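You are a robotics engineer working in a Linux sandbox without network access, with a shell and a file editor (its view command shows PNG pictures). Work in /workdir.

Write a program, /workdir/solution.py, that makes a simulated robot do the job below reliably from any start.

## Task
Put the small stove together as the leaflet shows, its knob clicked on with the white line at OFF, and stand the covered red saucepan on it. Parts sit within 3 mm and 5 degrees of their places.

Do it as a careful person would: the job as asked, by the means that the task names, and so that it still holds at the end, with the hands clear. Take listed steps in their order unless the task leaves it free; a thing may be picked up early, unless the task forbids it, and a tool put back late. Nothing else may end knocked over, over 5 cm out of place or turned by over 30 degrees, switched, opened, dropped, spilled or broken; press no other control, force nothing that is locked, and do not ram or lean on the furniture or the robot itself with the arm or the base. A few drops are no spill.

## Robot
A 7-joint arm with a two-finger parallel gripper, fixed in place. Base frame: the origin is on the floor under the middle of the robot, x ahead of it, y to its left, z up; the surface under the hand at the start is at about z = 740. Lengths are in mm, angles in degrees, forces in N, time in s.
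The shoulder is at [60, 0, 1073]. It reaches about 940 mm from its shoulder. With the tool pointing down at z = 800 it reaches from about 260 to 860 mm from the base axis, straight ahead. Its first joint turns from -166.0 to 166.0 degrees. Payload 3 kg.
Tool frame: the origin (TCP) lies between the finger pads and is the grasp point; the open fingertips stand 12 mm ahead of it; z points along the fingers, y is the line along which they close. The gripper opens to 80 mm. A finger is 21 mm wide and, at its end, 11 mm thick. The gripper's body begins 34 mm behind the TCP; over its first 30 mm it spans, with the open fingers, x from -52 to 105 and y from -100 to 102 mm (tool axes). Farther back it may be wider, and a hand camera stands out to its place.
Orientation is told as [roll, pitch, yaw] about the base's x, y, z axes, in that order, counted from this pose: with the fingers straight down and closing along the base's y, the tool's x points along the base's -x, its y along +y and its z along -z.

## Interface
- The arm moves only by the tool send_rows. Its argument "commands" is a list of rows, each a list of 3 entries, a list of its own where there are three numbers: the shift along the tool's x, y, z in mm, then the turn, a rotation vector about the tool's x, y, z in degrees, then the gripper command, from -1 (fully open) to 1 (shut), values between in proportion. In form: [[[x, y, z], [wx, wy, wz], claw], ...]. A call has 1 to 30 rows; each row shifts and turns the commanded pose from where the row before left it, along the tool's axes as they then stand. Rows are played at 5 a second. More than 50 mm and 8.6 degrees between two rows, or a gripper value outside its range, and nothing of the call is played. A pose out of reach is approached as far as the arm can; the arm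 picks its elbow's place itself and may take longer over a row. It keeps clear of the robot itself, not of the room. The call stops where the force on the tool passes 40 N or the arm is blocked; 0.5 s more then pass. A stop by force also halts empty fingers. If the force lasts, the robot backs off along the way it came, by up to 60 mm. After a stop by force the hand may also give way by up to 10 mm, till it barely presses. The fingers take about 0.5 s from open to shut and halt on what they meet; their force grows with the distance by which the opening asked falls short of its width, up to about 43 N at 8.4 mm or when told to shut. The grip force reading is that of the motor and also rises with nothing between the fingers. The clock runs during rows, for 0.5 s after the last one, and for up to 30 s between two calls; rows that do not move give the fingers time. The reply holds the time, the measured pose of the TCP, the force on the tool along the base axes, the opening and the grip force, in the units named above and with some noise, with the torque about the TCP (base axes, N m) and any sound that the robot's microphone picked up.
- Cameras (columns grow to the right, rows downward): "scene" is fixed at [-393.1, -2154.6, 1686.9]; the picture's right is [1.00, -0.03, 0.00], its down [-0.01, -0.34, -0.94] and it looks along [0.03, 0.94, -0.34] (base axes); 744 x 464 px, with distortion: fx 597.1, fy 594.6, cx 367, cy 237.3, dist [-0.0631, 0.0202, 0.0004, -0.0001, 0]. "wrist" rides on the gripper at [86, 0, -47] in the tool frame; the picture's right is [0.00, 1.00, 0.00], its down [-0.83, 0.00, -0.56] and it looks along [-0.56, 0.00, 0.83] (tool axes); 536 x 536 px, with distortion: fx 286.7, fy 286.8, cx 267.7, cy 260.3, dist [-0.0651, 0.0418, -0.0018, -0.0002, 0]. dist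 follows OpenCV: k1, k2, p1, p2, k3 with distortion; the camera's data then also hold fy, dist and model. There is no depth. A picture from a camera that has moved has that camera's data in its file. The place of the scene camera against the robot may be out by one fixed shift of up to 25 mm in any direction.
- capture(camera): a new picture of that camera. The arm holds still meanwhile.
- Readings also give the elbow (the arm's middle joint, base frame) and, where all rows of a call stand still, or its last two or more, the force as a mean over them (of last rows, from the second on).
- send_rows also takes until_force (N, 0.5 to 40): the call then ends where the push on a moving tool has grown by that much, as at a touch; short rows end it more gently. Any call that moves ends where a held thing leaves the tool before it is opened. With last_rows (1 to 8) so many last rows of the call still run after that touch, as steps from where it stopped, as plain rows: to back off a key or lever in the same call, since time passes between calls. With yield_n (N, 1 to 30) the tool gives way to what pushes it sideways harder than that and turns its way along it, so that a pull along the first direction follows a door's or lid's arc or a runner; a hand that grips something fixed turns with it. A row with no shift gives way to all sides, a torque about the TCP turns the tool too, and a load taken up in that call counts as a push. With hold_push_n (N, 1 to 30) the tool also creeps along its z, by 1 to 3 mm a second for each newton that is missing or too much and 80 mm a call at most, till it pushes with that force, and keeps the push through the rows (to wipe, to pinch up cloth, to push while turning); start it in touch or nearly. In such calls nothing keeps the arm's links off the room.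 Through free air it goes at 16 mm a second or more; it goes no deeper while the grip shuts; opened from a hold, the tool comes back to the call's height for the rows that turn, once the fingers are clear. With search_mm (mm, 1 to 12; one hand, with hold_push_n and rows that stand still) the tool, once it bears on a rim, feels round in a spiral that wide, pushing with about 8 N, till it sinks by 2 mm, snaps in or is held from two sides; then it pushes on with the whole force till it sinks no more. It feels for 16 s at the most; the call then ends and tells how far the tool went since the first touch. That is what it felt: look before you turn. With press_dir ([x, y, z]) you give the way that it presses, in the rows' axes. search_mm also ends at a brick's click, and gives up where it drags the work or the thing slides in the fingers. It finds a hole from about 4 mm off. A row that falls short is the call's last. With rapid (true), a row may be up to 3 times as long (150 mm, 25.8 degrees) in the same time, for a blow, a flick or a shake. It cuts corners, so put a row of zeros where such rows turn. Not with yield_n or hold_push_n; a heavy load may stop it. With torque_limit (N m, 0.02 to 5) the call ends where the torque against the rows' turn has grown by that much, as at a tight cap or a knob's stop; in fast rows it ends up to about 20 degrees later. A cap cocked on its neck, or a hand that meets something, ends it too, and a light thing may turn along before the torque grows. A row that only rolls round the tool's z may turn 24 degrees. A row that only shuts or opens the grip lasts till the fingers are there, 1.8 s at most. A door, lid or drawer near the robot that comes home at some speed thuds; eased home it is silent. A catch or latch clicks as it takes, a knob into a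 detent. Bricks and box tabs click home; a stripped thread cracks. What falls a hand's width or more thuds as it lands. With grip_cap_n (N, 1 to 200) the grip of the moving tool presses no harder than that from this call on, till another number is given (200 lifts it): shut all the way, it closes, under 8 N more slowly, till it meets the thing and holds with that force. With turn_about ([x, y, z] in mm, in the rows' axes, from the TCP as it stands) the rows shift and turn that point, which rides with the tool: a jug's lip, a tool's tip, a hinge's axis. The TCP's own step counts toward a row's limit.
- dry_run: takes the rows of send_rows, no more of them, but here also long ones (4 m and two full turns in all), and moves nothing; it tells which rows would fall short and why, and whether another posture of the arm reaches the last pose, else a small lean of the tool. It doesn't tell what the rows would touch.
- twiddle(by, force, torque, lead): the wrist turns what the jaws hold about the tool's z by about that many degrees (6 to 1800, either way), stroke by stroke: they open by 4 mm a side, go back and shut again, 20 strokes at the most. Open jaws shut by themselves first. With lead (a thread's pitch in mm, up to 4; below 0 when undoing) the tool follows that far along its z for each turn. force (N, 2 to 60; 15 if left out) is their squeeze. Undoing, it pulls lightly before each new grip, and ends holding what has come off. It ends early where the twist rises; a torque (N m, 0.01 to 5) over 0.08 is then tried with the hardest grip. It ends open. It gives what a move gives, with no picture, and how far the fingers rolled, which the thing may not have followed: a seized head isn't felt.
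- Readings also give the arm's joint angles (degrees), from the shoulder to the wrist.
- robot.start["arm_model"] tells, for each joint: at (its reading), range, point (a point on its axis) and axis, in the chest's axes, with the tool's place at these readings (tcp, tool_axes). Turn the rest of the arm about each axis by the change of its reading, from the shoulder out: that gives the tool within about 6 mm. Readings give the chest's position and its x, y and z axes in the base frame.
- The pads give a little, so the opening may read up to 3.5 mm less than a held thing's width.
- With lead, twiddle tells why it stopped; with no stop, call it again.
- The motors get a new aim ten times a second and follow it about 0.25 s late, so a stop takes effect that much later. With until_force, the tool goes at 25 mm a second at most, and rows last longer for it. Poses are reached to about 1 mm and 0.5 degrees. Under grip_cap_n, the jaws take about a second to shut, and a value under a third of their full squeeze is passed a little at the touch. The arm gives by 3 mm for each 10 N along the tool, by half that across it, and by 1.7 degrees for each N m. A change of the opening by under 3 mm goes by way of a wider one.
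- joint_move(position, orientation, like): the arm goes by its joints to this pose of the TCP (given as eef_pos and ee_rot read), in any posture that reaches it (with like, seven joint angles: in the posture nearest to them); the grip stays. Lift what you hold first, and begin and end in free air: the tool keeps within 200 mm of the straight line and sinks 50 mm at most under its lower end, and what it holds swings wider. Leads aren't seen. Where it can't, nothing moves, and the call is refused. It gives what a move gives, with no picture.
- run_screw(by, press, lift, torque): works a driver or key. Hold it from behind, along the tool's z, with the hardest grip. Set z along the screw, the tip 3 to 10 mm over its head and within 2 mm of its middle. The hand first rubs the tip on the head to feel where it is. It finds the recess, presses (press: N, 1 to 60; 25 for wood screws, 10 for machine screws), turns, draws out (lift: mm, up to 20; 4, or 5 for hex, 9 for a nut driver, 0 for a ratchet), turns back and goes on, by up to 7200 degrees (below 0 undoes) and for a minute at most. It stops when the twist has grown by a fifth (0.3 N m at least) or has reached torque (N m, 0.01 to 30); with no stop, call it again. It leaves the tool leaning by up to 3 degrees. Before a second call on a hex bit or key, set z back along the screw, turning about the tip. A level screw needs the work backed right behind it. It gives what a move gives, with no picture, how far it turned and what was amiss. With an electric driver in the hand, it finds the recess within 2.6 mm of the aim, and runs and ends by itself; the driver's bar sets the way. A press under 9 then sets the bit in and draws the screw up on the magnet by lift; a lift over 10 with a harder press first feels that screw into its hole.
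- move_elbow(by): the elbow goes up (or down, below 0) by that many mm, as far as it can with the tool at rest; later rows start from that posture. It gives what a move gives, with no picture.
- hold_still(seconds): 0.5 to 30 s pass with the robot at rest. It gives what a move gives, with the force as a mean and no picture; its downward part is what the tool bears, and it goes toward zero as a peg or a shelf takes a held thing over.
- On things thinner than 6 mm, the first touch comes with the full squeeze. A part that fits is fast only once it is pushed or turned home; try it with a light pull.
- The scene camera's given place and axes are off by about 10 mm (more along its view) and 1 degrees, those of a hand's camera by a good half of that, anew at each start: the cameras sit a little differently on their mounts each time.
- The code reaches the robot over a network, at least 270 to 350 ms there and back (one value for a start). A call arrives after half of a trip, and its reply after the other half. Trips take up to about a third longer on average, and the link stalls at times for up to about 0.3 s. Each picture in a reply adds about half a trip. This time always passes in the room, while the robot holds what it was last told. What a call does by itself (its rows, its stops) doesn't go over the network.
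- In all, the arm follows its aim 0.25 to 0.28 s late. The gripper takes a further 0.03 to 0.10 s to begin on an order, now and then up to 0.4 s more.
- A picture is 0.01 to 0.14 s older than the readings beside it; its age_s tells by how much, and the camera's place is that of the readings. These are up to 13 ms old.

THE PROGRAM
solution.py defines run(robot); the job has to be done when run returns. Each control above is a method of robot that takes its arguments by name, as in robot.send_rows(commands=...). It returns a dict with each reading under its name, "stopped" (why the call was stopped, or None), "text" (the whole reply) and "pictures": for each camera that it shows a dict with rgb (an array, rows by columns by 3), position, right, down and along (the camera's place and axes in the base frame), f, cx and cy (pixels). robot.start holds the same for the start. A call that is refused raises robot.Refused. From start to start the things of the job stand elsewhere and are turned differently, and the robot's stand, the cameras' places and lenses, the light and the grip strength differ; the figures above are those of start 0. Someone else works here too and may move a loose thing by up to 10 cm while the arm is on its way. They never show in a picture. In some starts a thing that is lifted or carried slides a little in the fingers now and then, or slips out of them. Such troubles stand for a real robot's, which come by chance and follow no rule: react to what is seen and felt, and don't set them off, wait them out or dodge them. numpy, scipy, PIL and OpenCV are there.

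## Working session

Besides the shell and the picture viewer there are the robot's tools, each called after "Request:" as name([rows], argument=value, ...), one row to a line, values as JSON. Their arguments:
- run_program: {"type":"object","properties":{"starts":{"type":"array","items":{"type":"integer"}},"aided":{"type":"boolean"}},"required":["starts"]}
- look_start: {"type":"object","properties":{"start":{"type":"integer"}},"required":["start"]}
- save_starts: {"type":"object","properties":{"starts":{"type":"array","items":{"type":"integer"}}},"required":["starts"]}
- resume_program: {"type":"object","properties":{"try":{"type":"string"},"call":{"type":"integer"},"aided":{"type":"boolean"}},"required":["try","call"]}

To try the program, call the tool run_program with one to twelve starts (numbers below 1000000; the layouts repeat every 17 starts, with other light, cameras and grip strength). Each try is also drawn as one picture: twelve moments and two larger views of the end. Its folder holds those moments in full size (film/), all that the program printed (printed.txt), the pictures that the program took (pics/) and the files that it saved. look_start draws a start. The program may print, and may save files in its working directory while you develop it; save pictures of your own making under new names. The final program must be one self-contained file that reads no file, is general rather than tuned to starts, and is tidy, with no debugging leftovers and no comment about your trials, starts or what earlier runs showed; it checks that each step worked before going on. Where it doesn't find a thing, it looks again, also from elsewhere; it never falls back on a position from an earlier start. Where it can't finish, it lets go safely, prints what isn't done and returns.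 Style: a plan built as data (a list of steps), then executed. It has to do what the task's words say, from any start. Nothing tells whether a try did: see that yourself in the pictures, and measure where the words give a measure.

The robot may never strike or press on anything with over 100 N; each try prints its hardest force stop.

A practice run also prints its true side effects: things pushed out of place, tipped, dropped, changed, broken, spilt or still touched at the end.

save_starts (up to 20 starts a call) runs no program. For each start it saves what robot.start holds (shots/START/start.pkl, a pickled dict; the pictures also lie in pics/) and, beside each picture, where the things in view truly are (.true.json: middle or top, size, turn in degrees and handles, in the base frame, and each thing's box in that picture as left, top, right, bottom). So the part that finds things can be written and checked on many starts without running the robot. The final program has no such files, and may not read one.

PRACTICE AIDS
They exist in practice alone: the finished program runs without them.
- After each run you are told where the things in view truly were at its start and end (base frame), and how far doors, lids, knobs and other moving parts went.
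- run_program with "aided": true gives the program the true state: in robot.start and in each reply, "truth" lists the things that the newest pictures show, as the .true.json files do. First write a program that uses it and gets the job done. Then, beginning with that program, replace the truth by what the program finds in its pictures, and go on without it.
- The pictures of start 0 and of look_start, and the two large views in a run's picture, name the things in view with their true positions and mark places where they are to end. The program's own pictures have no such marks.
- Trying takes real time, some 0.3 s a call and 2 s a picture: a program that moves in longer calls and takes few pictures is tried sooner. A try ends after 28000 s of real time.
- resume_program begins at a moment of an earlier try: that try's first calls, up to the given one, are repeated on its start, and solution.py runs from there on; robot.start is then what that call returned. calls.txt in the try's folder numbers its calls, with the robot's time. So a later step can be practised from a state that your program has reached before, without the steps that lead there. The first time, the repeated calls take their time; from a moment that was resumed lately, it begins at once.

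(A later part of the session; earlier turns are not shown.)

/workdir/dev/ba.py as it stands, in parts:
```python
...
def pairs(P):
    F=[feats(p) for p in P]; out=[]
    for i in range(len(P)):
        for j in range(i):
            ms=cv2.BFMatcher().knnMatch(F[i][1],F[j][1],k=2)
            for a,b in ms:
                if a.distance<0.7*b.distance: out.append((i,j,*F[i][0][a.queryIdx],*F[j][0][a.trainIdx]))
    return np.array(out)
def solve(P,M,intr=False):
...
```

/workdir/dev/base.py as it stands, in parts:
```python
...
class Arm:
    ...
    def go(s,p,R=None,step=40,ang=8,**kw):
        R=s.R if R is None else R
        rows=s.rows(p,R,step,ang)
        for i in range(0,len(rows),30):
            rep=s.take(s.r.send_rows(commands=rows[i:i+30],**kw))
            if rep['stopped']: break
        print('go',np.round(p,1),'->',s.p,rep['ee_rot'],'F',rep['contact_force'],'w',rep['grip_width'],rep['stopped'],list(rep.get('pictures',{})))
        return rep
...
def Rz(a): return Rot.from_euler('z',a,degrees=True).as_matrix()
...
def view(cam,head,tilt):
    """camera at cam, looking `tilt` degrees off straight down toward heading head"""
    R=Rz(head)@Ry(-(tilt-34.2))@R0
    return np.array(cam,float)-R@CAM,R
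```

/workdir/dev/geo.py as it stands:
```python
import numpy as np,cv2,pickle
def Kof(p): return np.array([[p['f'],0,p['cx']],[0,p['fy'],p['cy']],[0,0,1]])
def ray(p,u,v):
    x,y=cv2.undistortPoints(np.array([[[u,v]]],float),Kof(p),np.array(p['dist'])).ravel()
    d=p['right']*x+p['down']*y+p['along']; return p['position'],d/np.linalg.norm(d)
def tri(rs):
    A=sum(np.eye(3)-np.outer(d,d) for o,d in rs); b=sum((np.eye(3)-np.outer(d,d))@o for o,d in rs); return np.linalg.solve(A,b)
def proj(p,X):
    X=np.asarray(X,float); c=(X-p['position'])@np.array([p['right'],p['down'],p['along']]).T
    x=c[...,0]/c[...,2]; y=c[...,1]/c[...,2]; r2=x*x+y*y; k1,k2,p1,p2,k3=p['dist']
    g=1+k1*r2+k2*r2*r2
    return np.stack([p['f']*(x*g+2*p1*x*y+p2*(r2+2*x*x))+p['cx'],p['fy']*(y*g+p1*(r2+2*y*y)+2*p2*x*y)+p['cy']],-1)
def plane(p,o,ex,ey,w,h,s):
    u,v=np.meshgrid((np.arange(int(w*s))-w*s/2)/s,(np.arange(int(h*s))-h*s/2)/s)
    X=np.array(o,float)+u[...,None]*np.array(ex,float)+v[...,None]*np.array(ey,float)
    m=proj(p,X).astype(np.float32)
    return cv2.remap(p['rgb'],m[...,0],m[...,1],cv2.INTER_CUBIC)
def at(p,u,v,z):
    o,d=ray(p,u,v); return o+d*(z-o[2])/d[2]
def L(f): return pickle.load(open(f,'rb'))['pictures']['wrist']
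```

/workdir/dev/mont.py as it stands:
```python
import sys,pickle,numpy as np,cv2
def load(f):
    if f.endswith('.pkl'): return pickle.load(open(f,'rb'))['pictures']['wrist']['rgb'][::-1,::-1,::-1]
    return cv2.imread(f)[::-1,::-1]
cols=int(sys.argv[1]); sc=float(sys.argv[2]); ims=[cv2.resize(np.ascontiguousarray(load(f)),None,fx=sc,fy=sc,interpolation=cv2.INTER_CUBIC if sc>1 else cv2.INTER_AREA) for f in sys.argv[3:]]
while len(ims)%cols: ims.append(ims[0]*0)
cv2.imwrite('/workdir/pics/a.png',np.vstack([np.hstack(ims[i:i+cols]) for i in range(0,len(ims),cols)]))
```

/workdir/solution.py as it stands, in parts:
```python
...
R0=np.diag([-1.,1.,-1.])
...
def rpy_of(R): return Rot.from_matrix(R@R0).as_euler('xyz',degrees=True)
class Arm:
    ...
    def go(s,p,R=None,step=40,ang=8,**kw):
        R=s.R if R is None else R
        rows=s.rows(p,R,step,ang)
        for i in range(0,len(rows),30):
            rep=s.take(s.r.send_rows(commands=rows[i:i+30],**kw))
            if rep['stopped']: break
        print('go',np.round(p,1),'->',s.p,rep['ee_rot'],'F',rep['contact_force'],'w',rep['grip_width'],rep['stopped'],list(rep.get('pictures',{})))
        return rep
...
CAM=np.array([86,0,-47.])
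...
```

```bash
cd /workdir; cat >> dev/base.py <<'EOF'
np.set_printoptions(precision=2,suppress=True,linewidth=200)
SH=np.array([60,0,1073.])
def stretch(p,R):
    z=R[:,2]; f=p-207*z-SH; a=f@z; return np.hypot(np.linalg.norm(f-a*z)-88,a)
def look_pose(target,head,tilt,dist):
    d=Rz(head)@np.array([np.sin(np.radians(tilt)),0,-np.cos(np.radians(tilt))])
    p,R=view(np.array(target,float)-d*dist,head,tilt)
    while stretch(p,R)>700:
        v=(p-SH)*[1,1,0]; p=p-5*v/np.linalg.norm(v)
    return p,R
def things(rep,store):
    for t in rep.get('truth',[]) if not isinstance(rep.get('truth'),dict) else rep['truth']['things']: store[t['name']]=t
    return store
EOF
cat dev/base.py > solution.py; cat >> solution.py <<'EOF'
def run(robot):
    a=Arm(robot); T=things(robot.start,{}); out=[]
    def snap():
        r=robot.capture(camera='wrist'); things(r,T); p=r['pictures']['wrist']; p['pose']=(a.p,a.R); out.append(p)
    a.go([a.p[0],a.p[1],1150])
    for az in (70,20,-30):
        a.go(*look_pose(SH*[1,1,0]+Rz(az)@[560,0,740],az,15,500)); snap()
    st=T['small steel stove']; h=st['yaw']+90; R=Rz(h); o=np.array(st['centre'])+R@[25,10,0]; o[2]=746
    for u,v,hd,tilt,dist in [(20,-350,-60,12,400),(0,-300,0,34,400),(20,0,0,34,430),(0,300,0,34,400),(0,350,70,12,400),(50,100,110,30,430),(100,0,180,12,430),(80,-200,130,25,430)]:
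        a.go(*look_pose(o+R@[u,v,0],h+hd,tilt,dist)); snap(); print(a.last['joint angles'])
    pickle.dump((out,T),open('survey.pkl','wb'))
EOF
```

```text
(no output)
```

Request:
run_program(starts=[0,3], aided=true)

```text
start 0: the program ran to its end; ended at 37 s after 23 calls; force stops 0; side effects: none; picture: runs/007_start0/film.png
truly, at the start (base frame, mm): small steel stove middle [492.0, 57.0, 794.0], turned -89.0 degrees; drip tray middle [404.0, 294.0, 753.0], turned 91.0 degrees; burner base middle [577.0, -337.0, 761.0], turned -137.0 degrees; brass flame ring middle [666.0, -14.0, 756.0], turned -180.0 degrees; burner cap middle [314.0, 432.0, 754.0], turned 64.0 degrees; small pan support middle [617.0, 427.0, 778.0], turned 127.0 degrees; red saucepan middle [398.0, -276.0, 787.0], turned -84.0 degrees; red saucepan lid middle [580.0, -154.0, 764.0], turned 91.0 degrees; stove knob middle [662.0, 144.0, 760.0], turned 139.0 degrees; white work board middle [487.0, 67.0, 743.0], turned -89.0 degrees
truly, at the end (base frame, mm): small steel stove middle [492.0, 57.0, 794.0], turned -89.0 degrees; drip tray middle [404.0, 294.0, 753.0], turned 91.0 degrees; burner base middle [577.0, -337.0, 761.0], turned -137.0 degrees; brass flame ring middle [666.0, -14.0, 756.0], turned -180.0 degrees; burner cap middle [314.0, 432.0, 754.0], turned 64.0 degrees; small pan support middle [617.0, 427.0, 778.0], turned 127.0 degrees; red saucepan middle [398.0, -276.0, 787.0], turned -84.0 degrees; red saucepan lid middle [580.0, -154.0, 764.0], turned 91.0 degrees; stove knob middle [662.0, 144.0, 760.0], turned 139.0 degrees; yellow napkin middle [825.0, -288.0, 754.0]; leaflet middle [832.0, 44.0, 873.0], turned -91.0 degrees
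go [ 387.2  137.1 1150. ] -> [ 386.8  137.5 1150.2] [0.0, -0.1, 0.0] F [-0.6, -1.0, -0.4] w 80.0 None []
go [ 229.8  466.4 1150.3] -> [ 227.4  467.9 1151.6] [0.0, 19.3, 70.0] F [-0.5, 1.1, 0.1] w 80.0 None []
go [ 526.4  169.8 1150.3] -> [ 531.9  168.1 1147.3] [0.3, 19.3, 20.1] F [1.3, 0.6, 0.8] w 80.0 None []
go [ 489.9 -248.2 1150.3] -> [ 486.4 -249.5 1151.8] [0.2, 19.1, -30.2] F [1.3, 0.5, 0.2] w 80.0 None []
go [ 532.  -263.9 1061.2] -> [ 532.9 -264.1 1061.2] [-0.1, 22.1, -58.9] F [0.6, 0.2, 0.5] w 80.0 None []
[-0.3, 14.0, -35.5, 102.3, 16.2, 87.3, 18.6]
go [ 384.2 -234.9 1030.3] -> [ 384.1 -234.7 1030.4] [-0.2, 0.0, 1.4] F [0.2, 0.2, -0.3] w 80.0 None []
[0.2, -28.0, -35.0, 148.4, -19.0, 56.5, -22.3]
go [ 382.2   65.1 1055.2] -> [ 381.1   66.8 1056.3] [0.0, 0.3, 0.7] F [0.0, 1.0, 0.1] w 80.0 None []
[15.8, -39.5, -3.9, 157.2, -2.7, 62.6, 13.3]
go [ 373.8  365.  1030.3] -> [ 375.2  365.7 1031.1] [0.2, 0.4, 1.2] F [0.0, 0.3, -0.1] w 80.0 None []
[27.8, -8.8, 20.8, 134.2, 4.4, 54.2, 44.7]
go [ 503.8  397.2 1061.2] -> [ 504.   394.9 1062.4] [-0.2, 22.2, 71.0] F [-0.5, 0.0, 0.4] w 80.0 None []
[28.1, 22.5, 20.6, 88.4, -16.2, 91.4, -19.8]
go [ 612.6   44.4 1065.2] -> [ 611.5   44.6 1063.5] [0.1, 4.1, 111.0] F [0.7, -0.4, -1.3] w 80.0 None []
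[0.8, 0.9, 5.0, 118.9, -4.7, 59.3, -102.9]
go [ 644.3   69.7 1090.6] -> [ 645.1   70.2 1091.9] [-0.1, 22.4, -179.0] F [0.8, 0.1, 0.1] w 80.0 None []
[3.1, -3.4, 4.0, 126.9, -3.6, 34.2, -171.3]
go [ 668.8 -209.9 1075.6] -> [ 666.9 -210.6 1075.7] [0.3, 9.1, 130.8] F [0.4, 0.4, 0.1] w 80.0 None []
[-9.9, 12.2, -8.7, 104.2, -3.7, 56.1, -147.3]

start 3: the program ran to its end; ended at 41 s after 23 calls; force stops 0; side effects: none; picture: runs/007_start3/film.png
truly, at the start (base frame, mm): small steel stove middle [482.0, 429.0, 794.0], turned -46.0 degrees; drip tray middle [254.0, 540.0, 753.0], turned 134.0 degrees; burner base middle [799.0, 156.0, 760.0], turned -143.0 degrees; brass flame ring middle [712.0, 481.0, 753.0], turned 126.0 degrees; small pan support middle [335.0, 757.0, 778.0], turned 138.0 degrees; red saucepan middle [608.0, 179.0, 787.0], turned -46.0 degrees; red saucepan lid middle [737.0, 326.0, 764.0], turned -144.0 degrees; stove knob middle [467.0, 700.0, 760.0], turned -141.0 degrees; white work board middle [471.0, 433.0, 743.0], turned -46.0 degrees
truly, at the end (base frame, mm): small steel stove middle [482.0, 429.0, 794.0], turned -46.0 degrees; drip tray middle [254.0, 540.0, 753.0], turned 134.0 degrees; burner base middle [799.0, 156.0, 760.0], turned -143.0 degrees; brass flame ring middle [712.0, 481.0, 753.0], turned 126.0 degrees; burner cap middle [187.0, 624.0, 754.0], turned -40.0 degrees; small pan support middle [335.0, 757.0, 778.0], turned 138.0 degrees; red saucepan middle [608.0, 179.0, 787.0], turned -46.0 degrees; red saucepan lid middle [737.0, 326.0, 764.0], turned -144.0 degrees; yellow napkin middle [964.0, 414.0, 754.0]; leaflet middle [733.0, 687.0, 873.0], turned -41.0 degrees
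go [ 373.2  417.2 1150. ] -> [ 373.   417.2 1150.4] [0.0, -0.1, 0.0] F [0.7, 0.3, -0.3] w 80.0 None []
go [ 229.8  466.4 1150.3] -> [ 230.2  466.1 1150.6] [0.0, 19.2, 70.0] F [0.5, -0.1, 0.7] w 80.0 None []
go [ 526.4  169.8 1150.3] -> [ 525.4  170.7 1148.9] [-0.2, 19.1, 20.0] F [0.2, 0.1, -0.3] w 80.0 None []
go [ 489.9 -248.2 1150.3] -> [ 490.5 -249.7 1149.7] [0.1, 19.6, -30.2] F [0.9, -1.2, -0.5] w 80.0 None []
go [ 711.1  215.3 1061.2] -> [ 708.9  215.8 1061.2] [-0.2, 22.2, -16.0] F [0.6, -0.4, -0.3] w 80.0 None []
[25.2, 44.3, -19.2, 53.8, 22.9, 103.8, 26.3]
go [ 602.3  142.  1030.3] -> [ 602.7  142.6 1031.4] [-0.1, -0.1, 44.3] F [-0.7, -0.3, 0.1] w 80.0 None []
[34.4, 4.8, -20.0, 119.0, 1.9, 56.4, -30.9]
go [ 396.2  360.  1055.2] -> [ 397.   360.4 1054.5] [0.0, 0.5, 43.7] F [0.0, -0.4, -0.1] w 80.0 None []
[48.1, -7.8, -1.1, 130.1, -0.1, 58.3, 3.3]
go [ 185.5  573.6 1030.3] -> [ 184.8  571.9 1030.9] [-0.1, 0.1, 44.0] F [0.0, 0.8, -0.2] w 80.0 None []
[62.0, 9.0, 16.4, 113.5, -3.0, 58.0, 35.7]
go [ 251.6  661.9 1061.2] -> [ 251.5  663.7 1060.7] [0.0, 21.9, 114.2] F [0.2, 0.6, -0.9] w 80.0 None []
[69.5, 44.0, 15.6, 53.9, -22.5, 101.9, -32.6]
go [ 578.8  502.1 1065.2] -> [ 578.2  503.4 1065.6] [0.3, 4.1, 153.9] F [0.1, 0.3, 0.3] w 80.0 None []
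[31.8, 33.7, 19.0, 73.1, -15.0, 74.4, -102.2]
go [ 584.8  542.2 1090.6] -> [ 585.3  540.9 1090.6] [0.2, 22.5, -135.8] F [-0.1, -0.4, -0.6] w 80.0 None []
[21.4, 28.1, 30.2, 87.9, -20.4, 46.0, -166.8]
go [ 766.3  341.3 1075.6] -> [ 765.7  340.5 1074.3] [-0.1, 9.2, 174.2] F [-0.1, -1.5, 0.2] w 80.0 None []
[17.8, 44.1, 16.2, 55.8, -17.0, 74.1, -141.7]
```

```bash
cd /workdir; ls runs; python3 dev/mont.py 4 0.75 $(ls runs/008_start3/pics/*wrist.png); python3 - <<'EOF'
import sys,glob; sys.path.insert(0,'dev')
from ba import *
for f in sorted(glob.glob('runs/*/survey.pkl')):
    P,T=pickle.load(open(f,'rb')); M=pairs(P); solve(P,M); solve(P,M,True)
    from base import *
    for p in P: p['position']=p['pose'][0]+p['pose'][1]@[85.75,0,-47.3]
    solve(P,M)
EOF
```

```text
002_start0
003_start0
004_start0
005_start8
006_start0
007_start0
007_start3
552 [ 5.004  0.274  1.054 -0.206  0.294 -0.253] rms 0.30651400345855184 0.16373224190416139 sd [0.172 0.188 0.268 0.02  0.022 0.016]
553 [ 4.367 -0.048  1.415 -0.156  0.257 -0.248 -0.397 -0.286 -0.679 -0.354  0.435 -0.206] rms 0.29927718584784646 0.1554971675326613 sd [0.252 0.413 0.758 0.061 0.025 0.015 0.562 0.532 0.21  0.453 0.304 0.251]
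549 [ 5.17  1.01  0.67 -0.16  0.27 -0.27] rms 0.3070887098912413 0.17414616051084456 sd [0.19 0.19 0.28 0.02 0.02 0.02]
360 [ 6.85  0.63 -4.51 -0.07 -0.27 -0.01] rms 0.3496078023914281 0.19698423662979359 sd [0.24 0.29 0.3  0.03 0.03 0.02]
363 [ 6.79 -0.95 -4.47 -0.16 -0.27 -0.04  0.27  0.82 -0.04 -0.43  0.42 -0.34] rms 0.35827693765507657 0.19099060491044645 sd [0.33 0.81 1.43 0.1  0.05 0.02 0.92 0.92 0.34 0.7  0.38 0.32]
361 [ 6.97  1.39 -5.11  0.04 -0.29 -0.02] rms 0.3766712422144449 0.21793842352659998 sd [0.25 0.29 0.3  0.03 0.03 0.02]ls: cannot access 'runs/008_start3/pics/*wrist.png': No such file or directory
Traceback (most recent call last):
  File "/workdir/dev/mont.py", line 7, in <module>
    cv2.imwrite('/workdir/pics/a.png',np.vstack([np.hstack(ims[i:i+cols]) for i in range(0,len(ims),cols)]))
                                      ~~~~~~~~~^^^^^^^^^^^^^^^^^^^^^^^^^^^^^^^^^^^^^^^^^^^^^^^^^^^^^^^^^^^^
ValueError: need at least one array to concatenate
```

View /workdir/pics/a.png

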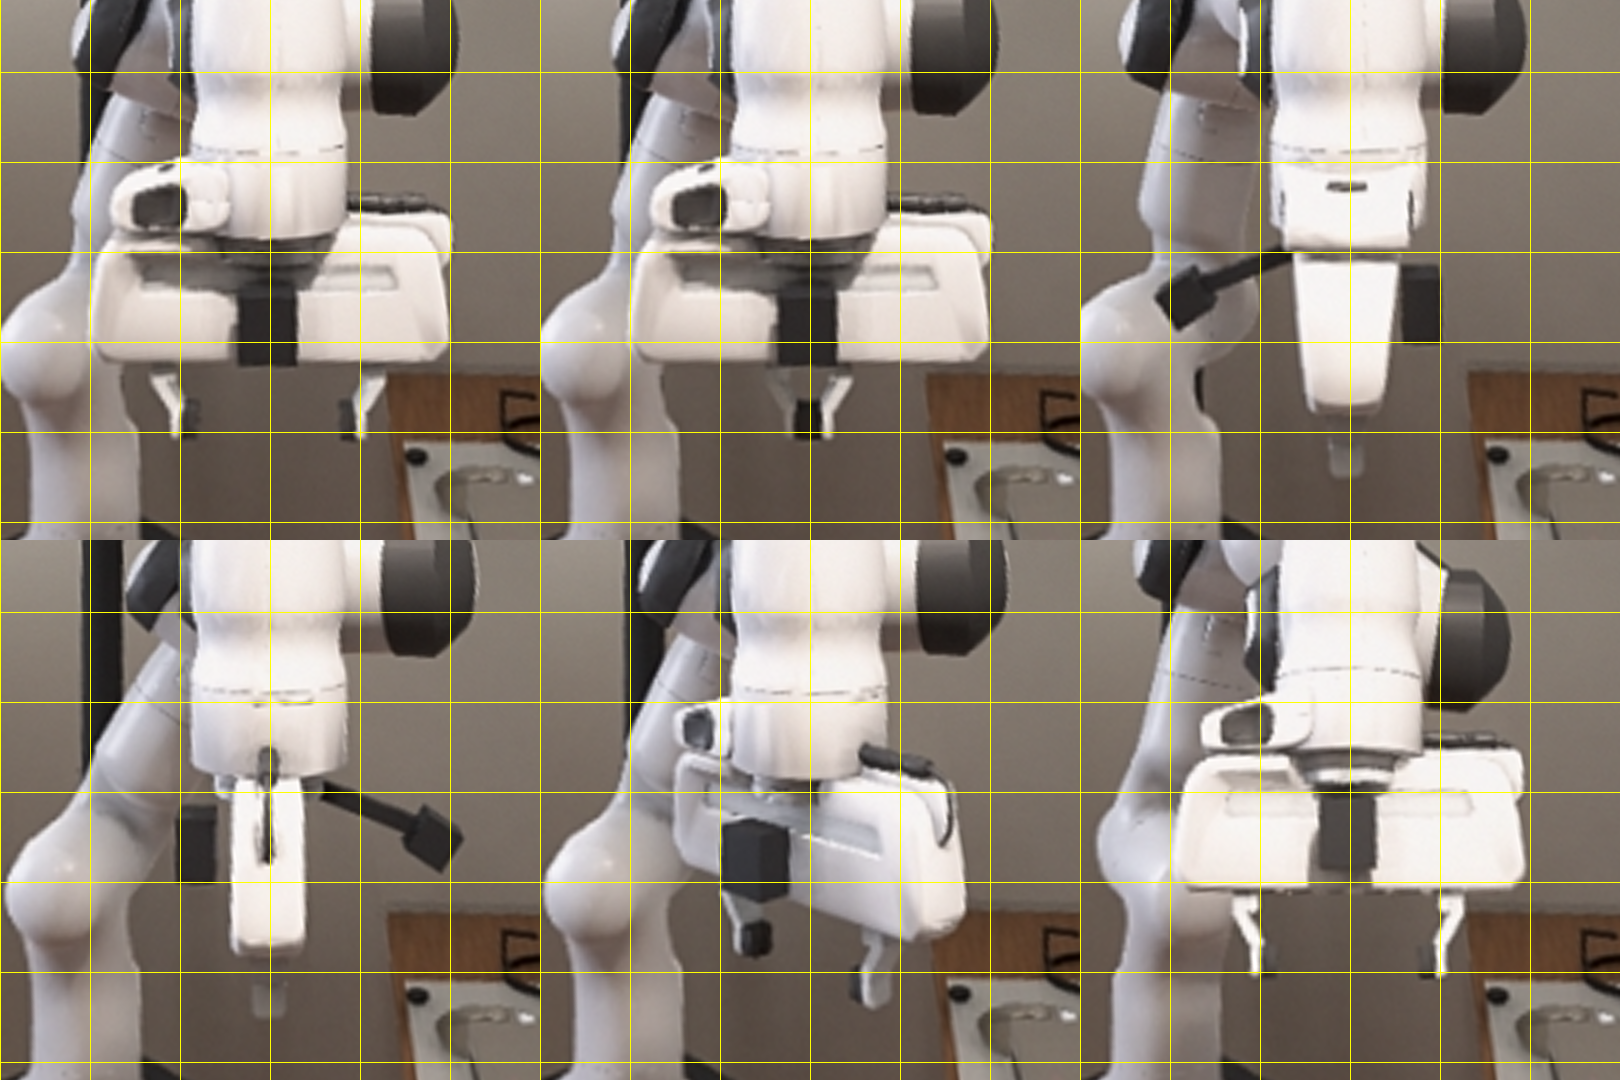

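```bash
cd /workdir; python3 dev/mont.py 4 0.75 $(ls runs/007_start3/pics/*wrist.png)
```

```text
(no output)
```

View /workdir/pics/a.png

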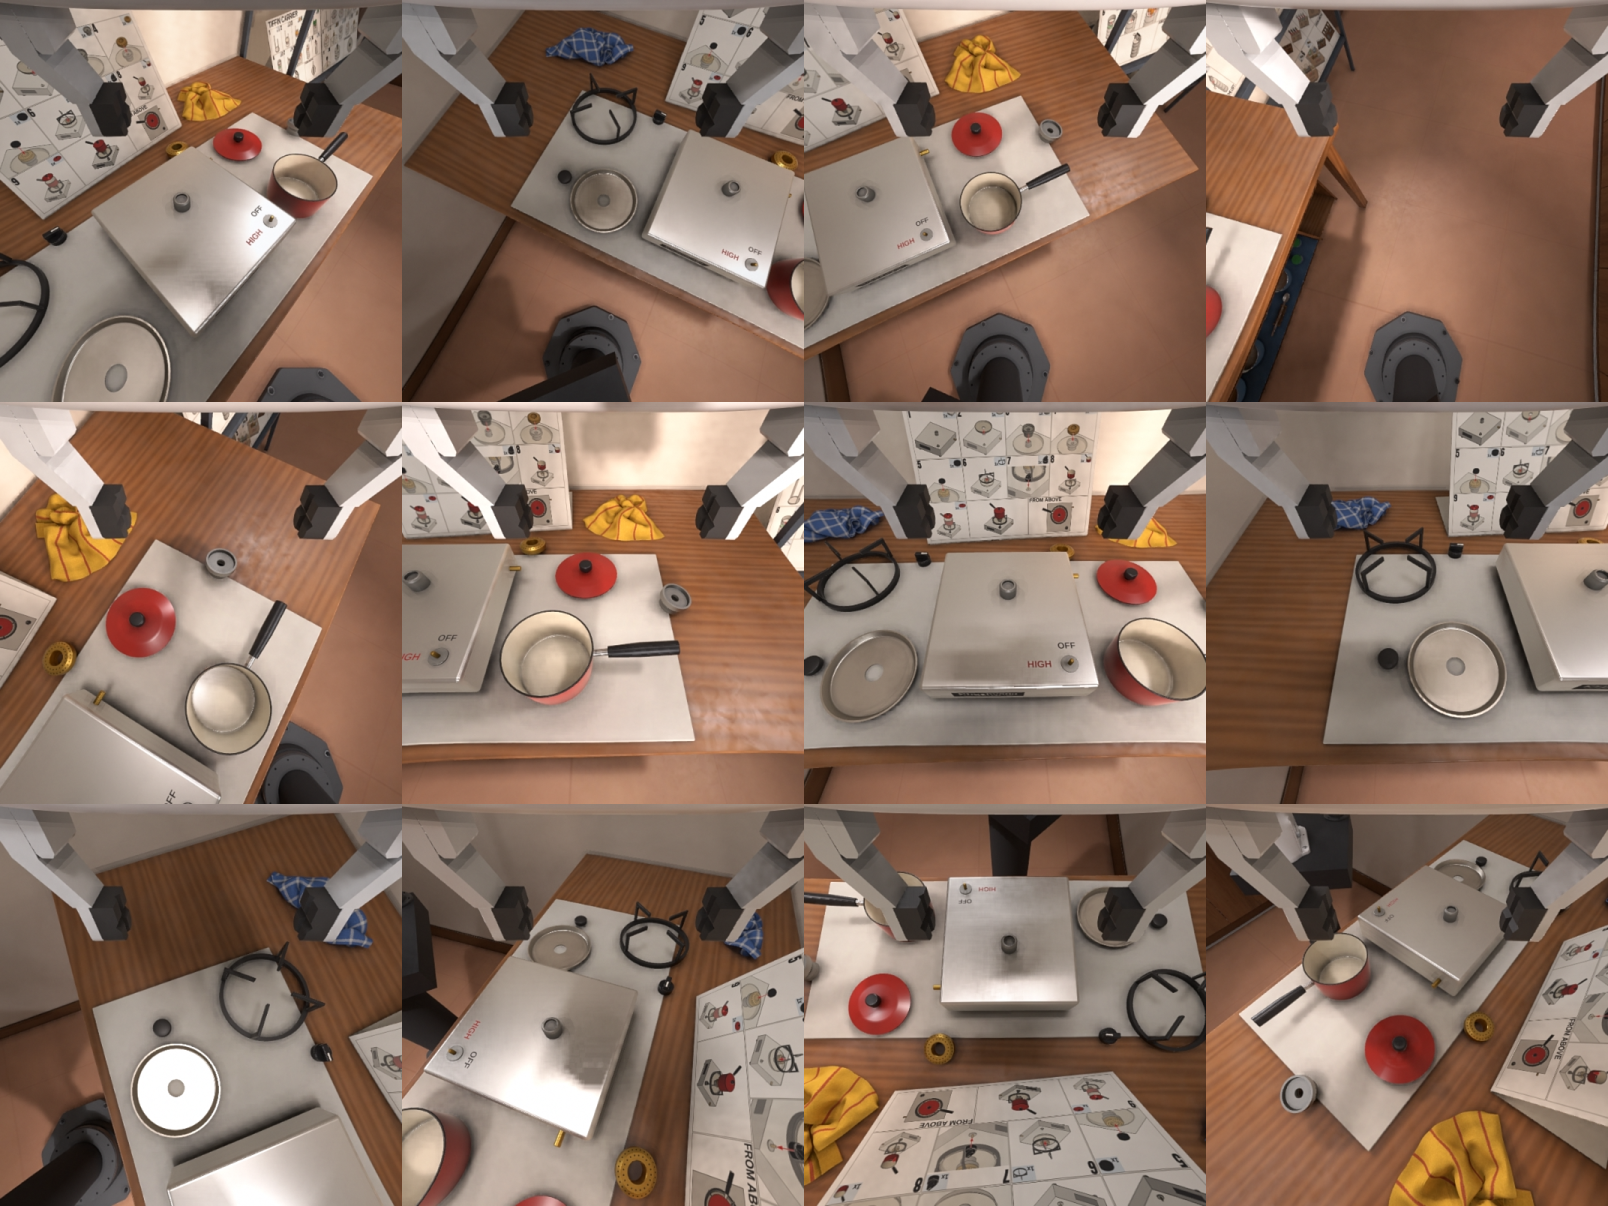

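```bash
cd /workdir; sed -i "s/^        print('go'/        if rep['stopped']: print('go'/; s/; print(a.last\['joint angles'\])//" solution.py; cp solution.py dev/survey_prog.py
```

```text
(no output)
```

Request:
run_program(starts=[1,2,4,5,6,7,9,11,12,15], aided=true)

```text
start 1: the program ran to its end; ended at 40 s after 23 calls; force stops 0; side effects: none; picture: runs/008_start1/film.png
truly, at the start (base frame, mm): small steel stove middle [637.0, 8.0, 794.0], turned -90.0 degrees; drip tray middle [552.0, 246.0, 753.0], turned 90.0 degrees; burner base middle [664.0, -409.0, 760.0], turned -67.0 degrees; brass flame ring middle [781.0, -363.0, 756.0], turned 9.0 degrees; small pan support middle [722.0, 345.0, 778.0], turned 100.0 degrees; red saucepan middle [552.0, -259.0, 787.0], turned -90.0 degrees; red saucepan lid middle [722.0, -204.0, 764.0], turned 90.0 degrees
truly, at the end (base frame, mm): small steel stove middle [637.0, 8.0, 794.0], turned -90.0 degrees; drip tray middle [552.0, 246.0, 753.0], turned 90.0 degrees; burner base middle [664.0, -409.0, 760.0], turned -67.0 degrees; brass flame ring middle [781.0, -363.0, 756.0], turned 9.0 degrees; burner cap middle [584.0, 356.0, 754.0], turned -79.0 degrees; small pan support middle [722.0, 345.0, 778.0], turned 100.0 degrees; red saucepan middle [552.0, -259.0, 787.0], turned -90.0 degrees; red saucepan lid middle [722.0, -204.0, 764.0], turned 90.0 degrees; stove knob middle [854.0, 25.0, 754.0], turned 99.0 degrees; yellow napkin middle [975.0, -338.0, 754.0]; leaflet middle [1008.0, 22.0, 873.0], turned -92.0 degrees

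start 2: the program ran to its end; ended at 36 s after 23 calls; force stops 0; side effects: none; picture: runs/008_start2/film.png
truly, at the start (base frame, mm): small steel stove middle [303.0, 385.0, 794.0], turned -45.0 degrees; drip tray middle [6.0, 517.0, 753.0], turned 30.0 degrees; burner base middle [690.0, 178.0, 759.0], turned 28.0 degrees; brass flame ring middle [667.0, 281.0, 755.0], turned 62.0 degrees; burner cap middle [288.0, 609.0, 754.0], turned -136.0 degrees; small pan support middle [140.0, 752.0, 777.0], turned -54.0 degrees; red saucepan middle [432.0, 136.0, 787.0], turned -45.0 degrees; red saucepan lid middle [513.0, 296.0, 764.0], turned 135.0 degrees; stove knob middle [197.0, 525.0, 760.0], turned -83.0 degrees; white work board middle [293.0, 389.0, 743.0], turned -45.0 degrees; leaflet middle [518.0, 642.0, 873.0], turned -47.0 degrees
truly, at the end (base frame, mm): small steel stove middle [303.0, 385.0, 794.0], turned -45.0 degrees; drip tray middle [6.0, 517.0, 753.0], turned 30.0 degrees; burner base middle [690.0, 178.0, 759.0], turned 28.0 degrees; brass flame ring middle [667.0, 281.0, 755.0], turned 62.0 degrees; small pan support middle [140.0, 752.0, 777.0], turned -54.0 degrees; red saucepan middle [432.0, 136.0, 787.0], turned -45.0 degrees; red saucepan lid middle [513.0, 296.0, 764.0], turned 135.0 degrees; yellow napkin middle [787.0, 379.0, 754.0]; leaflet middle [518.0, 642.0, 873.0], turned -47.0 degrees

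start 4: the program ran to its end; ended at 42 s after 23 calls; force stops 0; side effects: none; picture: runs/008_start4/film.png
truly, at the start (base frame, mm): small steel stove middle [341.0, 416.0, 794.0], turned -44.0 degrees; drip tray middle [111.0, 520.0, 753.0], turned 136.0 degrees; burner base middle [723.0, 282.0, 761.0], turned -17.0 degrees; brass flame ring middle [730.0, 143.0, 750.0], turned 96.0 degrees; small pan support middle [130.0, 771.0, 778.0], turned 57.0 degrees; red saucepan middle [473.0, 169.0, 787.0], turned -44.0 degrees; red saucepan lid middle [552.0, 329.0, 764.0], turned 136.0 degrees; stove knob middle [330.0, 690.0, 758.0], turned -148.0 degrees; white work board middle [330.0, 419.0, 743.0], turned -44.0 degrees; leaflet middle [558.0, 695.0, 873.0], turned -45.0 degrees
truly, at the end (base frame, mm): small steel stove middle [341.0, 416.0, 794.0], turned -44.0 degrees; drip tray middle [111.0, 520.0, 753.0], turned 136.0 degrees; burner base middle [723.0, 282.0, 761.0], turned -17.0 degrees; brass flame ring middle [730.0, 143.0, 750.0], turned 96.0 degrees; burner cap middle [36.0, 676.0, 754.0], turned 120.0 degrees; small pan support middle [130.0, 771.0, 778.0], turned 57.0 degrees; red saucepan middle [473.0, 169.0, 787.0], turned -44.0 degrees; red saucepan lid middle [552.0, 329.0, 764.0], turned 136.0 degrees; yellow napkin middle [822.0, 414.0, 754.0]; leaflet middle [558.0, 695.0, 873.0], turned -45.0 degrees

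start 5: the program ran to its end; ended at 39 s after 23 calls; force stops 0; side effects: none; picture: runs/008_start5/film.png
truly, at the start (base frame, mm): small steel stove middle [418.0, 506.0, 794.0], turned -48.0 degrees; drip tray middle [196.0, 627.0, 753.0], turned 132.0 degrees; burner base middle [684.0, 277.0, 761.0], turned 132.0 degrees; brass flame ring middle [765.0, 319.0, 756.0], turned 6.0 degrees; small pan support middle [256.0, 814.0, 778.0], turned 142.0 degrees; red saucepan middle [533.0, 251.0, 787.0], turned -48.0 degrees; red saucepan lid middle [623.0, 405.0, 764.0], turned 132.0 degrees; white work board middle [408.0, 510.0, 743.0], turned -48.0 degrees
truly, at the end (base frame, mm): small steel stove middle [418.0, 506.0, 794.0], turned -48.0 degrees; drip tray middle [196.0, 627.0, 753.0], turned 132.0 degrees; burner base middle [684.0, 277.0, 761.0], turned 132.0 degrees; brass flame ring middle [765.0, 319.0, 756.0], turned 6.0 degrees; burner cap middle [34.0, 751.0, 752.0], turned -14.0 degrees; small pan support middle [256.0, 814.0, 778.0], turned 142.0 degrees; red saucepan middle [533.0, 251.0, 787.0], turned -48.0 degrees; red saucepan lid middle [623.0, 405.0, 764.0], turned 132.0 degrees; yellow napkin middle [893.0, 485.0, 754.0]

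start 6: the program ran to its end; ended at 39 s after 23 calls; force stops 0; side effects: none; picture: runs/008_start6/film.png
truly, at the start (base frame, mm): small steel stove middle [537.0, 108.0, 794.0], turned -90.0 degrees; drip tray middle [427.0, 344.0, 753.0], turned -76.0 degrees; burner base middle [589.0, -317.0, 759.0], turned 169.0 degrees; brass flame ring middle [709.0, -267.0, 756.0], turned 33.0 degrees; small pan support middle [644.0, 464.0, 778.0], turned 176.0 degrees; red saucepan middle [452.0, -159.0, 787.0], turned -90.0 degrees; red saucepan lid middle [597.0, -103.0, 764.0], turned -91.0 degrees; stove knob middle [728.0, 218.0, 758.0], turned -135.0 degrees
truly, at the end (base frame, mm): small steel stove middle [537.0, 108.0, 794.0], turned -90.0 degrees; drip tray middle [427.0, 344.0, 753.0], turned -76.0 degrees; burner base middle [589.0, -317.0, 759.0], turned 169.0 degrees; brass flame ring middle [709.0, -267.0, 756.0], turned 33.0 degrees; burner cap middle [507.0, 612.0, 748.0], turned 15.0 degrees; small pan support middle [644.0, 464.0, 778.0], turned 176.0 degrees; red saucepan middle [452.0, -159.0, 787.0], turned -90.0 degrees; red saucepan lid middle [597.0, -103.0, 764.0], turned -91.0 degrees; stove knob middle [728.0, 218.0, 758.0], turned -135.0 degrees; yellow napkin middle [875.0, -238.0, 754.0]; leaflet middle [891.0, 142.0, 873.0], turned -85.0 degrees

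start 7: the program ran to its end; ended at 41 s after 23 calls; force stops 0; side effects: none; picture: runs/008_start7/film.png
truly, at the start (base frame, mm): small steel stove middle [592.0, -42.0, 794.0], turned -90.0 degrees; drip tray middle [506.0, 196.0, 753.0], turned 90.0 degrees; burner base middle [755.0, -468.0, 758.0], turned -60.0 degrees; brass flame ring middle [671.0, -441.0, 756.0], turned 6.0 degrees; small pan support middle [599.0, 403.0, 777.0], turned 78.0 degrees; red saucepan middle [525.0, -309.0, 787.0], turned -94.0 degrees; red saucepan lid middle [677.0, -254.0, 764.0], turned 90.0 degrees; stove knob middle [624.0, 239.0, 760.0], turned -164.0 degrees; white work board middle [587.0, -32.0, 743.0], turned -90.0 degrees
truly, at the end (base frame, mm): small steel stove middle [592.0, -42.0, 794.0], turned -90.0 degrees; drip tray middle [506.0, 196.0, 753.0], turned 90.0 degrees; burner base middle [755.0, -468.0, 758.0], turned -60.0 degrees; brass flame ring middle [671.0, -441.0, 756.0], turned 6.0 degrees; burner cap middle [414.0, 397.0, 751.0], turned 141.0 degrees; small pan support middle [599.0, 403.0, 777.0], turned 78.0 degrees; red saucepan middle [525.0, -309.0, 787.0], turned -94.0 degrees; red saucepan lid middle [677.0, -254.0, 764.0], turned 90.0 degrees; stove knob middle [624.0, 239.0, 760.0], turned -164.0 degrees; yellow napkin middle [925.0, -388.0, 754.0]; leaflet middle [901.0, 12.0, 873.0], turned -86.0 degrees

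start 9: the program ran to its end; ended at 40 s after 23 calls; force stops 0; side effects: none; picture: runs/008_start9/film.png
truly, at the start (base frame, mm): small steel stove middle [477.0, -35.0, 794.0], turned -91.0 degrees; drip tray middle [374.0, 232.0, 753.0], turned -167.0 degrees; burner base middle [496.0, -249.0, 761.0], turned -85.0 degrees; brass flame ring middle [667.0, -479.0, 750.0], turned -22.0 degrees; burner cap middle [300.0, 390.0, 754.0], turned -134.0 degrees; small pan support middle [595.0, 334.0, 778.0], turned 88.0 degrees; red saucepan middle [349.0, -378.0, 787.0], turned -78.0 degrees; red saucepan lid middle [623.0, -278.0, 764.0], turned 73.0 degrees; stove knob middle [627.0, 154.0, 760.0], turned -74.0 degrees; white work board middle [472.0, -25.0, 743.0], turned -91.0 degrees
truly, at the end (base frame, mm): small steel stove middle [477.0, -35.0, 794.0], turned -91.0 degrees; drip tray middle [374.0, 232.0, 753.0], turned -167.0 degrees; burner base middle [496.0, -249.0, 761.0], turned -85.0 degrees; brass flame ring middle [667.0, -479.0, 750.0], turned -22.0 degrees; burner cap middle [300.0, 390.0, 754.0], turned -134.0 degrees; small pan support middle [595.0, 334.0, 778.0], turned 88.0 degrees; red saucepan middle [349.0, -378.0, 787.0], turned -78.0 degrees; red saucepan lid middle [623.0, -278.0, 764.0], turned 73.0 degrees; yellow napkin middle [825.0, -388.0, 754.0]

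start 11: the program ran to its end; ended at 37 s after 23 calls; force stops 0; side effects: none; picture: runs/008_start11/film.png
truly, at the start (base frame, mm): small steel stove middle [383.0, 453.0, 794.0], turned -43.0 degrees; drip tray middle [173.0, 555.0, 753.0], turned -47.0 degrees; burner base middle [715.0, 186.0, 759.0], turned -25.0 degrees; brass flame ring middle [752.0, 307.0, 756.0], turned 72.0 degrees; burner cap middle [362.0, 760.0, 748.0], turned -138.0 degrees; small pan support middle [132.0, 807.0, 778.0], turned 46.0 degrees; red saucepan middle [520.0, 208.0, 787.0], turned -43.0 degrees; red saucepan lid middle [584.0, 349.0, 764.0], turned 133.0 degrees; stove knob middle [328.0, 681.0, 760.0], turned -138.0 degrees
truly, at the end (base frame, mm): small steel stove middle [383.0, 453.0, 794.0], turned -43.0 degrees; drip tray middle [173.0, 555.0, 753.0], turned -47.0 degrees; burner base middle [715.0, 186.0, 759.0], turned -25.0 degrees; brass flame ring middle [752.0, 307.0, 756.0], turned 72.0 degrees; burner cap middle [362.0, 760.0, 748.0], turned -138.0 degrees; small pan support middle [132.0, 807.0, 778.0], turned 46.0 degrees; red saucepan middle [520.0, 208.0, 787.0], turned -43.0 degrees; red saucepan lid middle [584.0, 349.0, 764.0], turned 133.0 degrees; yellow napkin middle [858.0, 450.0, 754.0]; leaflet middle [589.0, 748.0, 873.0], turned -50.0 degrees

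start 12: the program ran to its end; ended at 40 s after 23 calls; force stops 0; side effects: none; picture: runs/008_start12/film.png
truly, at the start (base frame, mm): small steel stove middle [489.0, 432.0, 794.0], turned -43.0 degrees; drip tray middle [258.0, 533.0, 753.0], turned 137.0 degrees; burner base middle [795.0, 186.0, 761.0], turned 41.0 degrees; brass flame ring middle [831.0, 312.0, 756.0], turned 164.0 degrees; small pan support middle [336.0, 767.0, 778.0], turned 129.0 degrees; red saucepan middle [625.0, 186.0, 787.0], turned -43.0 degrees; red saucepan lid middle [702.0, 348.0, 764.0], turned 137.0 degrees; stove knob middle [376.0, 577.0, 760.0], turned -165.0 degrees; white work board middle [479.0, 435.0, 743.0], turned -43.0 degrees
truly, at the end (base frame, mm): small steel stove middle [489.0, 432.0, 794.0], turned -43.0 degrees; drip tray middle [258.0, 533.0, 753.0], turned 137.0 degrees; burner base middle [795.0, 186.0, 761.0], turned 41.0 degrees; brass flame ring middle [831.0, 312.0, 756.0], turned 164.0 degrees; burner cap middle [71.0, 622.0, 752.0], turned 79.0 degrees; small pan support middle [336.0, 767.0, 778.0], turned 129.0 degrees; red saucepan middle [625.0, 186.0, 787.0], turned -43.0 degrees; red saucepan lid middle [702.0, 348.0, 764.0], turned 137.0 degrees; yellow napkin middle [964.0, 414.0, 754.0]; leaflet middle [723.0, 677.0, 873.0], turned -49.0 degrees; white work board middle [479.0, 435.0, 743.0], turned -43.0 degrees

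start 15: the program ran to its end; ended at 41 s after 23 calls; force stops 0; side effects: none; picture: runs/008_start15/film.png
truly, at the start (base frame, mm): small steel stove middle [469.0, 356.0, 794.0], turned -45.0 degrees; drip tray middle [194.0, 473.0, 753.0], turned -168.0 degrees; burner base middle [776.0, 99.0, 761.0], turned -178.0 degrees; brass flame ring middle [920.0, 182.0, 750.0], turned 153.0 degrees; small pan support middle [267.0, 734.0, 777.0], turned -18.0 degrees; red saucepan middle [597.0, 107.0, 787.0], turned -45.0 degrees; red saucepan lid middle [733.0, 280.0, 764.0], turned -166.0 degrees; stove knob middle [563.0, 575.0, 754.0], turned -47.0 degrees
truly, at the end (base frame, mm): small steel stove middle [469.0, 356.0, 794.0], turned -45.0 degrees; drip tray middle [194.0, 473.0, 753.0], turned -168.0 degrees; burner base middle [776.0, 99.0, 761.0], turned -178.0 degrees; brass flame ring middle [920.0, 182.0, 750.0], turned 153.0 degrees; burner cap middle [61.0, 570.0, 751.0], turned 78.0 degrees; small pan support middle [267.0, 734.0, 777.0], turned -18.0 degrees; red saucepan middle [597.0, 107.0, 787.0], turned -45.0 degrees; red saucepan lid middle [733.0, 280.0, 764.0], turned -166.0 degrees; stove knob middle [563.0, 575.0, 754.0], turned -47.0 degrees; yellow napkin middle [964.0, 344.0, 754.0]
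```

```bash
cd /workdir; python3 - <<'EOF'
s=open('dev/survey_prog.py').read()
s=s.replace("    pickle.dump((out,T)","""    pickle.dump((out,T),open('survey.pkl','wb')); out=[]
    def C(n): return np.array(T[n]['centre'])
    pan=C('red saucepan')-Rz(T['red saucepan']['yaw'])@[58,0,0]
    spin=o+R@[-120,-80,85]
    L=[('tube',o+[0,0,85],[(0,5,170),(0,62,150),(90,40,130)]),('spin',spin,[(0,5,150),(0,66,140),(90,40,120)]),
       ('tray',C('drip tray'),[(0,5,200),(0,45,190),(0,72,260)]),('cap',C('burner cap'),[(0,5,150),(0,40,130),(0,72,200)]),
       ('base',C('burner base'),[(0,5,150),(0,40,140),(0,72,200)]),('ring',C('brass flame ring'),[(180,15,150),(100,40,140),(80,72,200)]),
       ('knob',C('stove knob'),[(0,5,190),(0,30,180),(-90,60,200)]),('supp',C('small pan support'),[(180,15,240),(0,40,230),(0,72,290)]),
       ('lid',C('red saucepan lid'),[(0,5,200),(60,40,200),(100,60,230)]),('pan',pan,[(0,5,260),(0,40,260),(0,70,260)])]
    for n,c,vs in L:
        for hd,tilt,dist in vs:
            p,Rr=look_pose(c,h+hd,tilt,dist)
            if tilt>45:
                cam=p+Rr@CAM; p,Rr=view(cam,h+hd,45)
            a.go([a.p[0],a.p[1],980])
            y0=rpy_of(a.R)[2]; y0+=360*(y0<-100)
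            if abs(h+hd-y0)>120: a.go(a.p,Rz((h+hd+y0)/2)@R0)
            a.go([p[0],p[1],980],Rr); a.go(p+[0,0,40]); a.go(p,until_force=4); snap(); out[-1]['name']=n
    pickle.dump((out,T)""").replace("open('survey.pkl','wb'))\n","open('close.pkl','wb'))\n")
open('solution.py','w').write(s)
EOF
tail -22 solution.py | grep pickle
```

```text
    pickle.dump((out,T),open('survey.pkl','wb')); out=[]
    pickle.dump((out,T),open('close.pkl','wb'))
```

Request:
run_program(starts=[13], aided=true)

```text
start 13: the program ran to its end; ended at 310 s after 177 calls; force stops 0; side effects: none; picture: runs/009_start13/film.png
truly, at the start (base frame, mm): small steel stove middle [537.0, 8.0, 794.0], turned -90.0 degrees; drip tray middle [452.0, 246.0, 753.0], turned 90.0 degrees; burner base middle [569.0, -430.0, 755.0], turned 30.0 degrees; brass flame ring middle [761.0, -189.0, 750.0], turned -3.0 degrees; burner cap middle [414.0, 479.0, 748.0], turned 158.0 degrees; small pan support middle [661.0, 401.0, 777.0], turned -149.0 degrees; red saucepan middle [452.0, -259.0, 787.0], turned -90.0 degrees; red saucepan lid middle [622.0, -204.0, 764.0], turned 90.0 degrees; stove knob middle [628.0, 181.0, 760.0], turned -84.0 degrees; white work board middle [532.0, 18.0, 743.0], turned -90.0 degrees
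truly, at the end (base frame, mm): small steel stove middle [537.0, 8.0, 794.0], turned -90.0 degrees; drip tray middle [452.0, 246.0, 753.0], turned 90.0 degrees; burner base middle [569.0, -430.0, 755.0], turned 30.0 degrees; brass flame ring middle [761.0, -189.0, 750.0], turned -3.0 degrees; small pan support middle [661.0, 401.0, 777.0], turned -149.0 degrees; red saucepan middle [451.0, -259.0, 787.0], turned -94.0 degrees; red saucepan lid middle [622.0, -204.0, 764.0], turned 90.0 degrees; white work board middle [532.0, 18.0, 743.0], turned -90.0 degrees
```

```bash
cd /workdir; cat > dev/close.py <<'EOF'
import sys; sys.path.insert(0,'dev')
from ba import *
S,T=pickle.load(open('runs/009_start13/survey.pkl','rb')); Cl,T=pickle.load(open('runs/009_start13/close.pkl','rb'))
P=S+Cl; x=solve(P,pairs(P)); solve(S,pairs(S))
for p in P:
    A=np.array([p['right'],p['down'],p['along']]).T; p['position']=p['position']+A@x[:3]
    A=A@Rot.from_rotvec(np.radians(x[3:6])).as_matrix(); p['right'],p['down'],p['along']=A.T
pickle.dump((S,Cl,T),open('dev/cl13.pkl','wb'))
EOF
python3 dev/close.py; python3 - <<'EOF'
import sys; sys.path.insert(0,'dev')
from geo import *
S,Cl,T=pickle.load(open('dev/cl13.pkl','rb'))
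cen={'tube':(562,18,832),'spin':(442,-62,828),'cap':(414,479,748),'base':(569,-430,755),'ring':(761,-189,750),'knob':(628,181,760)}
rows=[]
for n,c in cen.items():
    r=[]
    for p in Cl:
        if p['name']==n:
            d=np.array(c)-p['position']; d/=np.linalg.norm(d); ex=-p['right']; ex=ex-d*(ex@d); ex/=np.linalg.norm(ex); ey=np.cross(d,ex)
            im=plane(p,c,ex,ey,70,70,3.8); r.append((255*(im/255.)**.65).astype(np.uint8))
    rows.append(np.vstack(r))
cv2.imwrite('pics/a.png',np.hstack(rows)[:,:,::-1])
EOF
```

```text
1626 [ 3.942  1.628  8.552 -0.233 -0.005  0.507] rms 0.32270820485618246 0.162360111390081 sd [0.055 0.06  0.113 0.009 0.009 0.008]
524 [ 4.592  2.227  8.209 -0.201 -0.077  0.518] rms 0.3390102228800137 0.1713990914842881 sd [0.198 0.236 0.276 0.023 0.025 0.018]
```

View /workdir/pics/a.png

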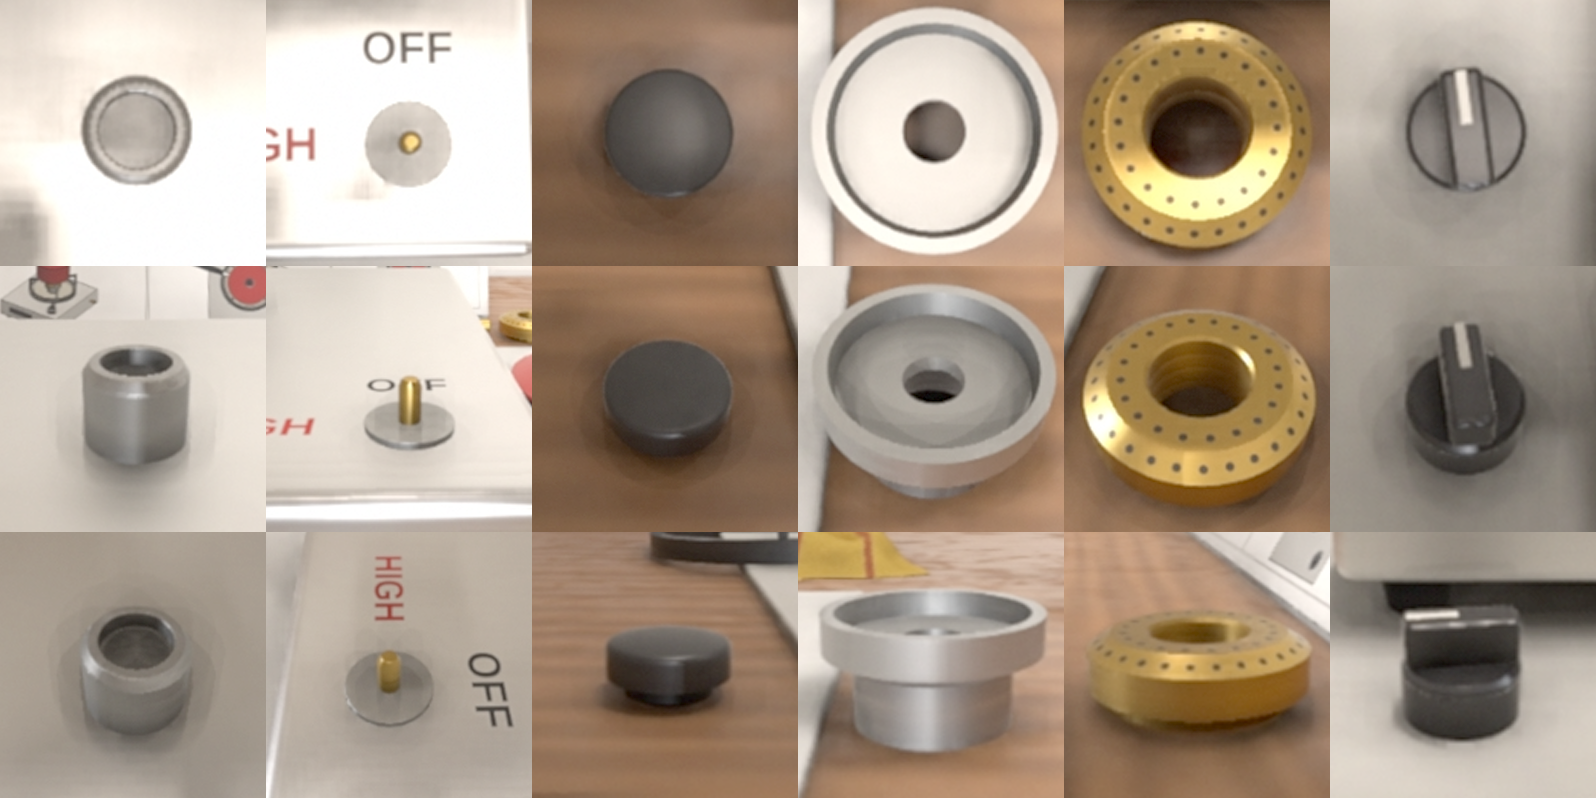

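```bash
cd /workdir; python3 - <<'EOF'
import sys; sys.path.insert(0,'dev')
from geo import *
S,Cl,T=pickle.load(open('dev/cl13.pkl','rb'))
cen={'tray':(452,246,753,180),'supp':(661,401,777,220),'lid':(622,-204,764,150),'pan':(452,-245,787,270)}
rows=[]
for n,c in cen.items():
    r=[];w=c[3];c=c[:3]
    for p in Cl:
        if p['name']==n:
            d=np.array(c)-p['position']; d/=np.linalg.norm(d); ex=-p['right']; ex=ex-d*(ex@d); ex/=np.linalg.norm(ex); ey=np.cross(d,ex)
            im=plane(p,c,ex,ey,w,w,400.01/w); r.append((255*(im/255.)**.65).astype(np.uint8))
    rows.append(np.vstack(r))
cv2.imwrite('pics/a.png',np.hstack(rows)[:,:,::-1])
EOF
```

```text
(no output)
```

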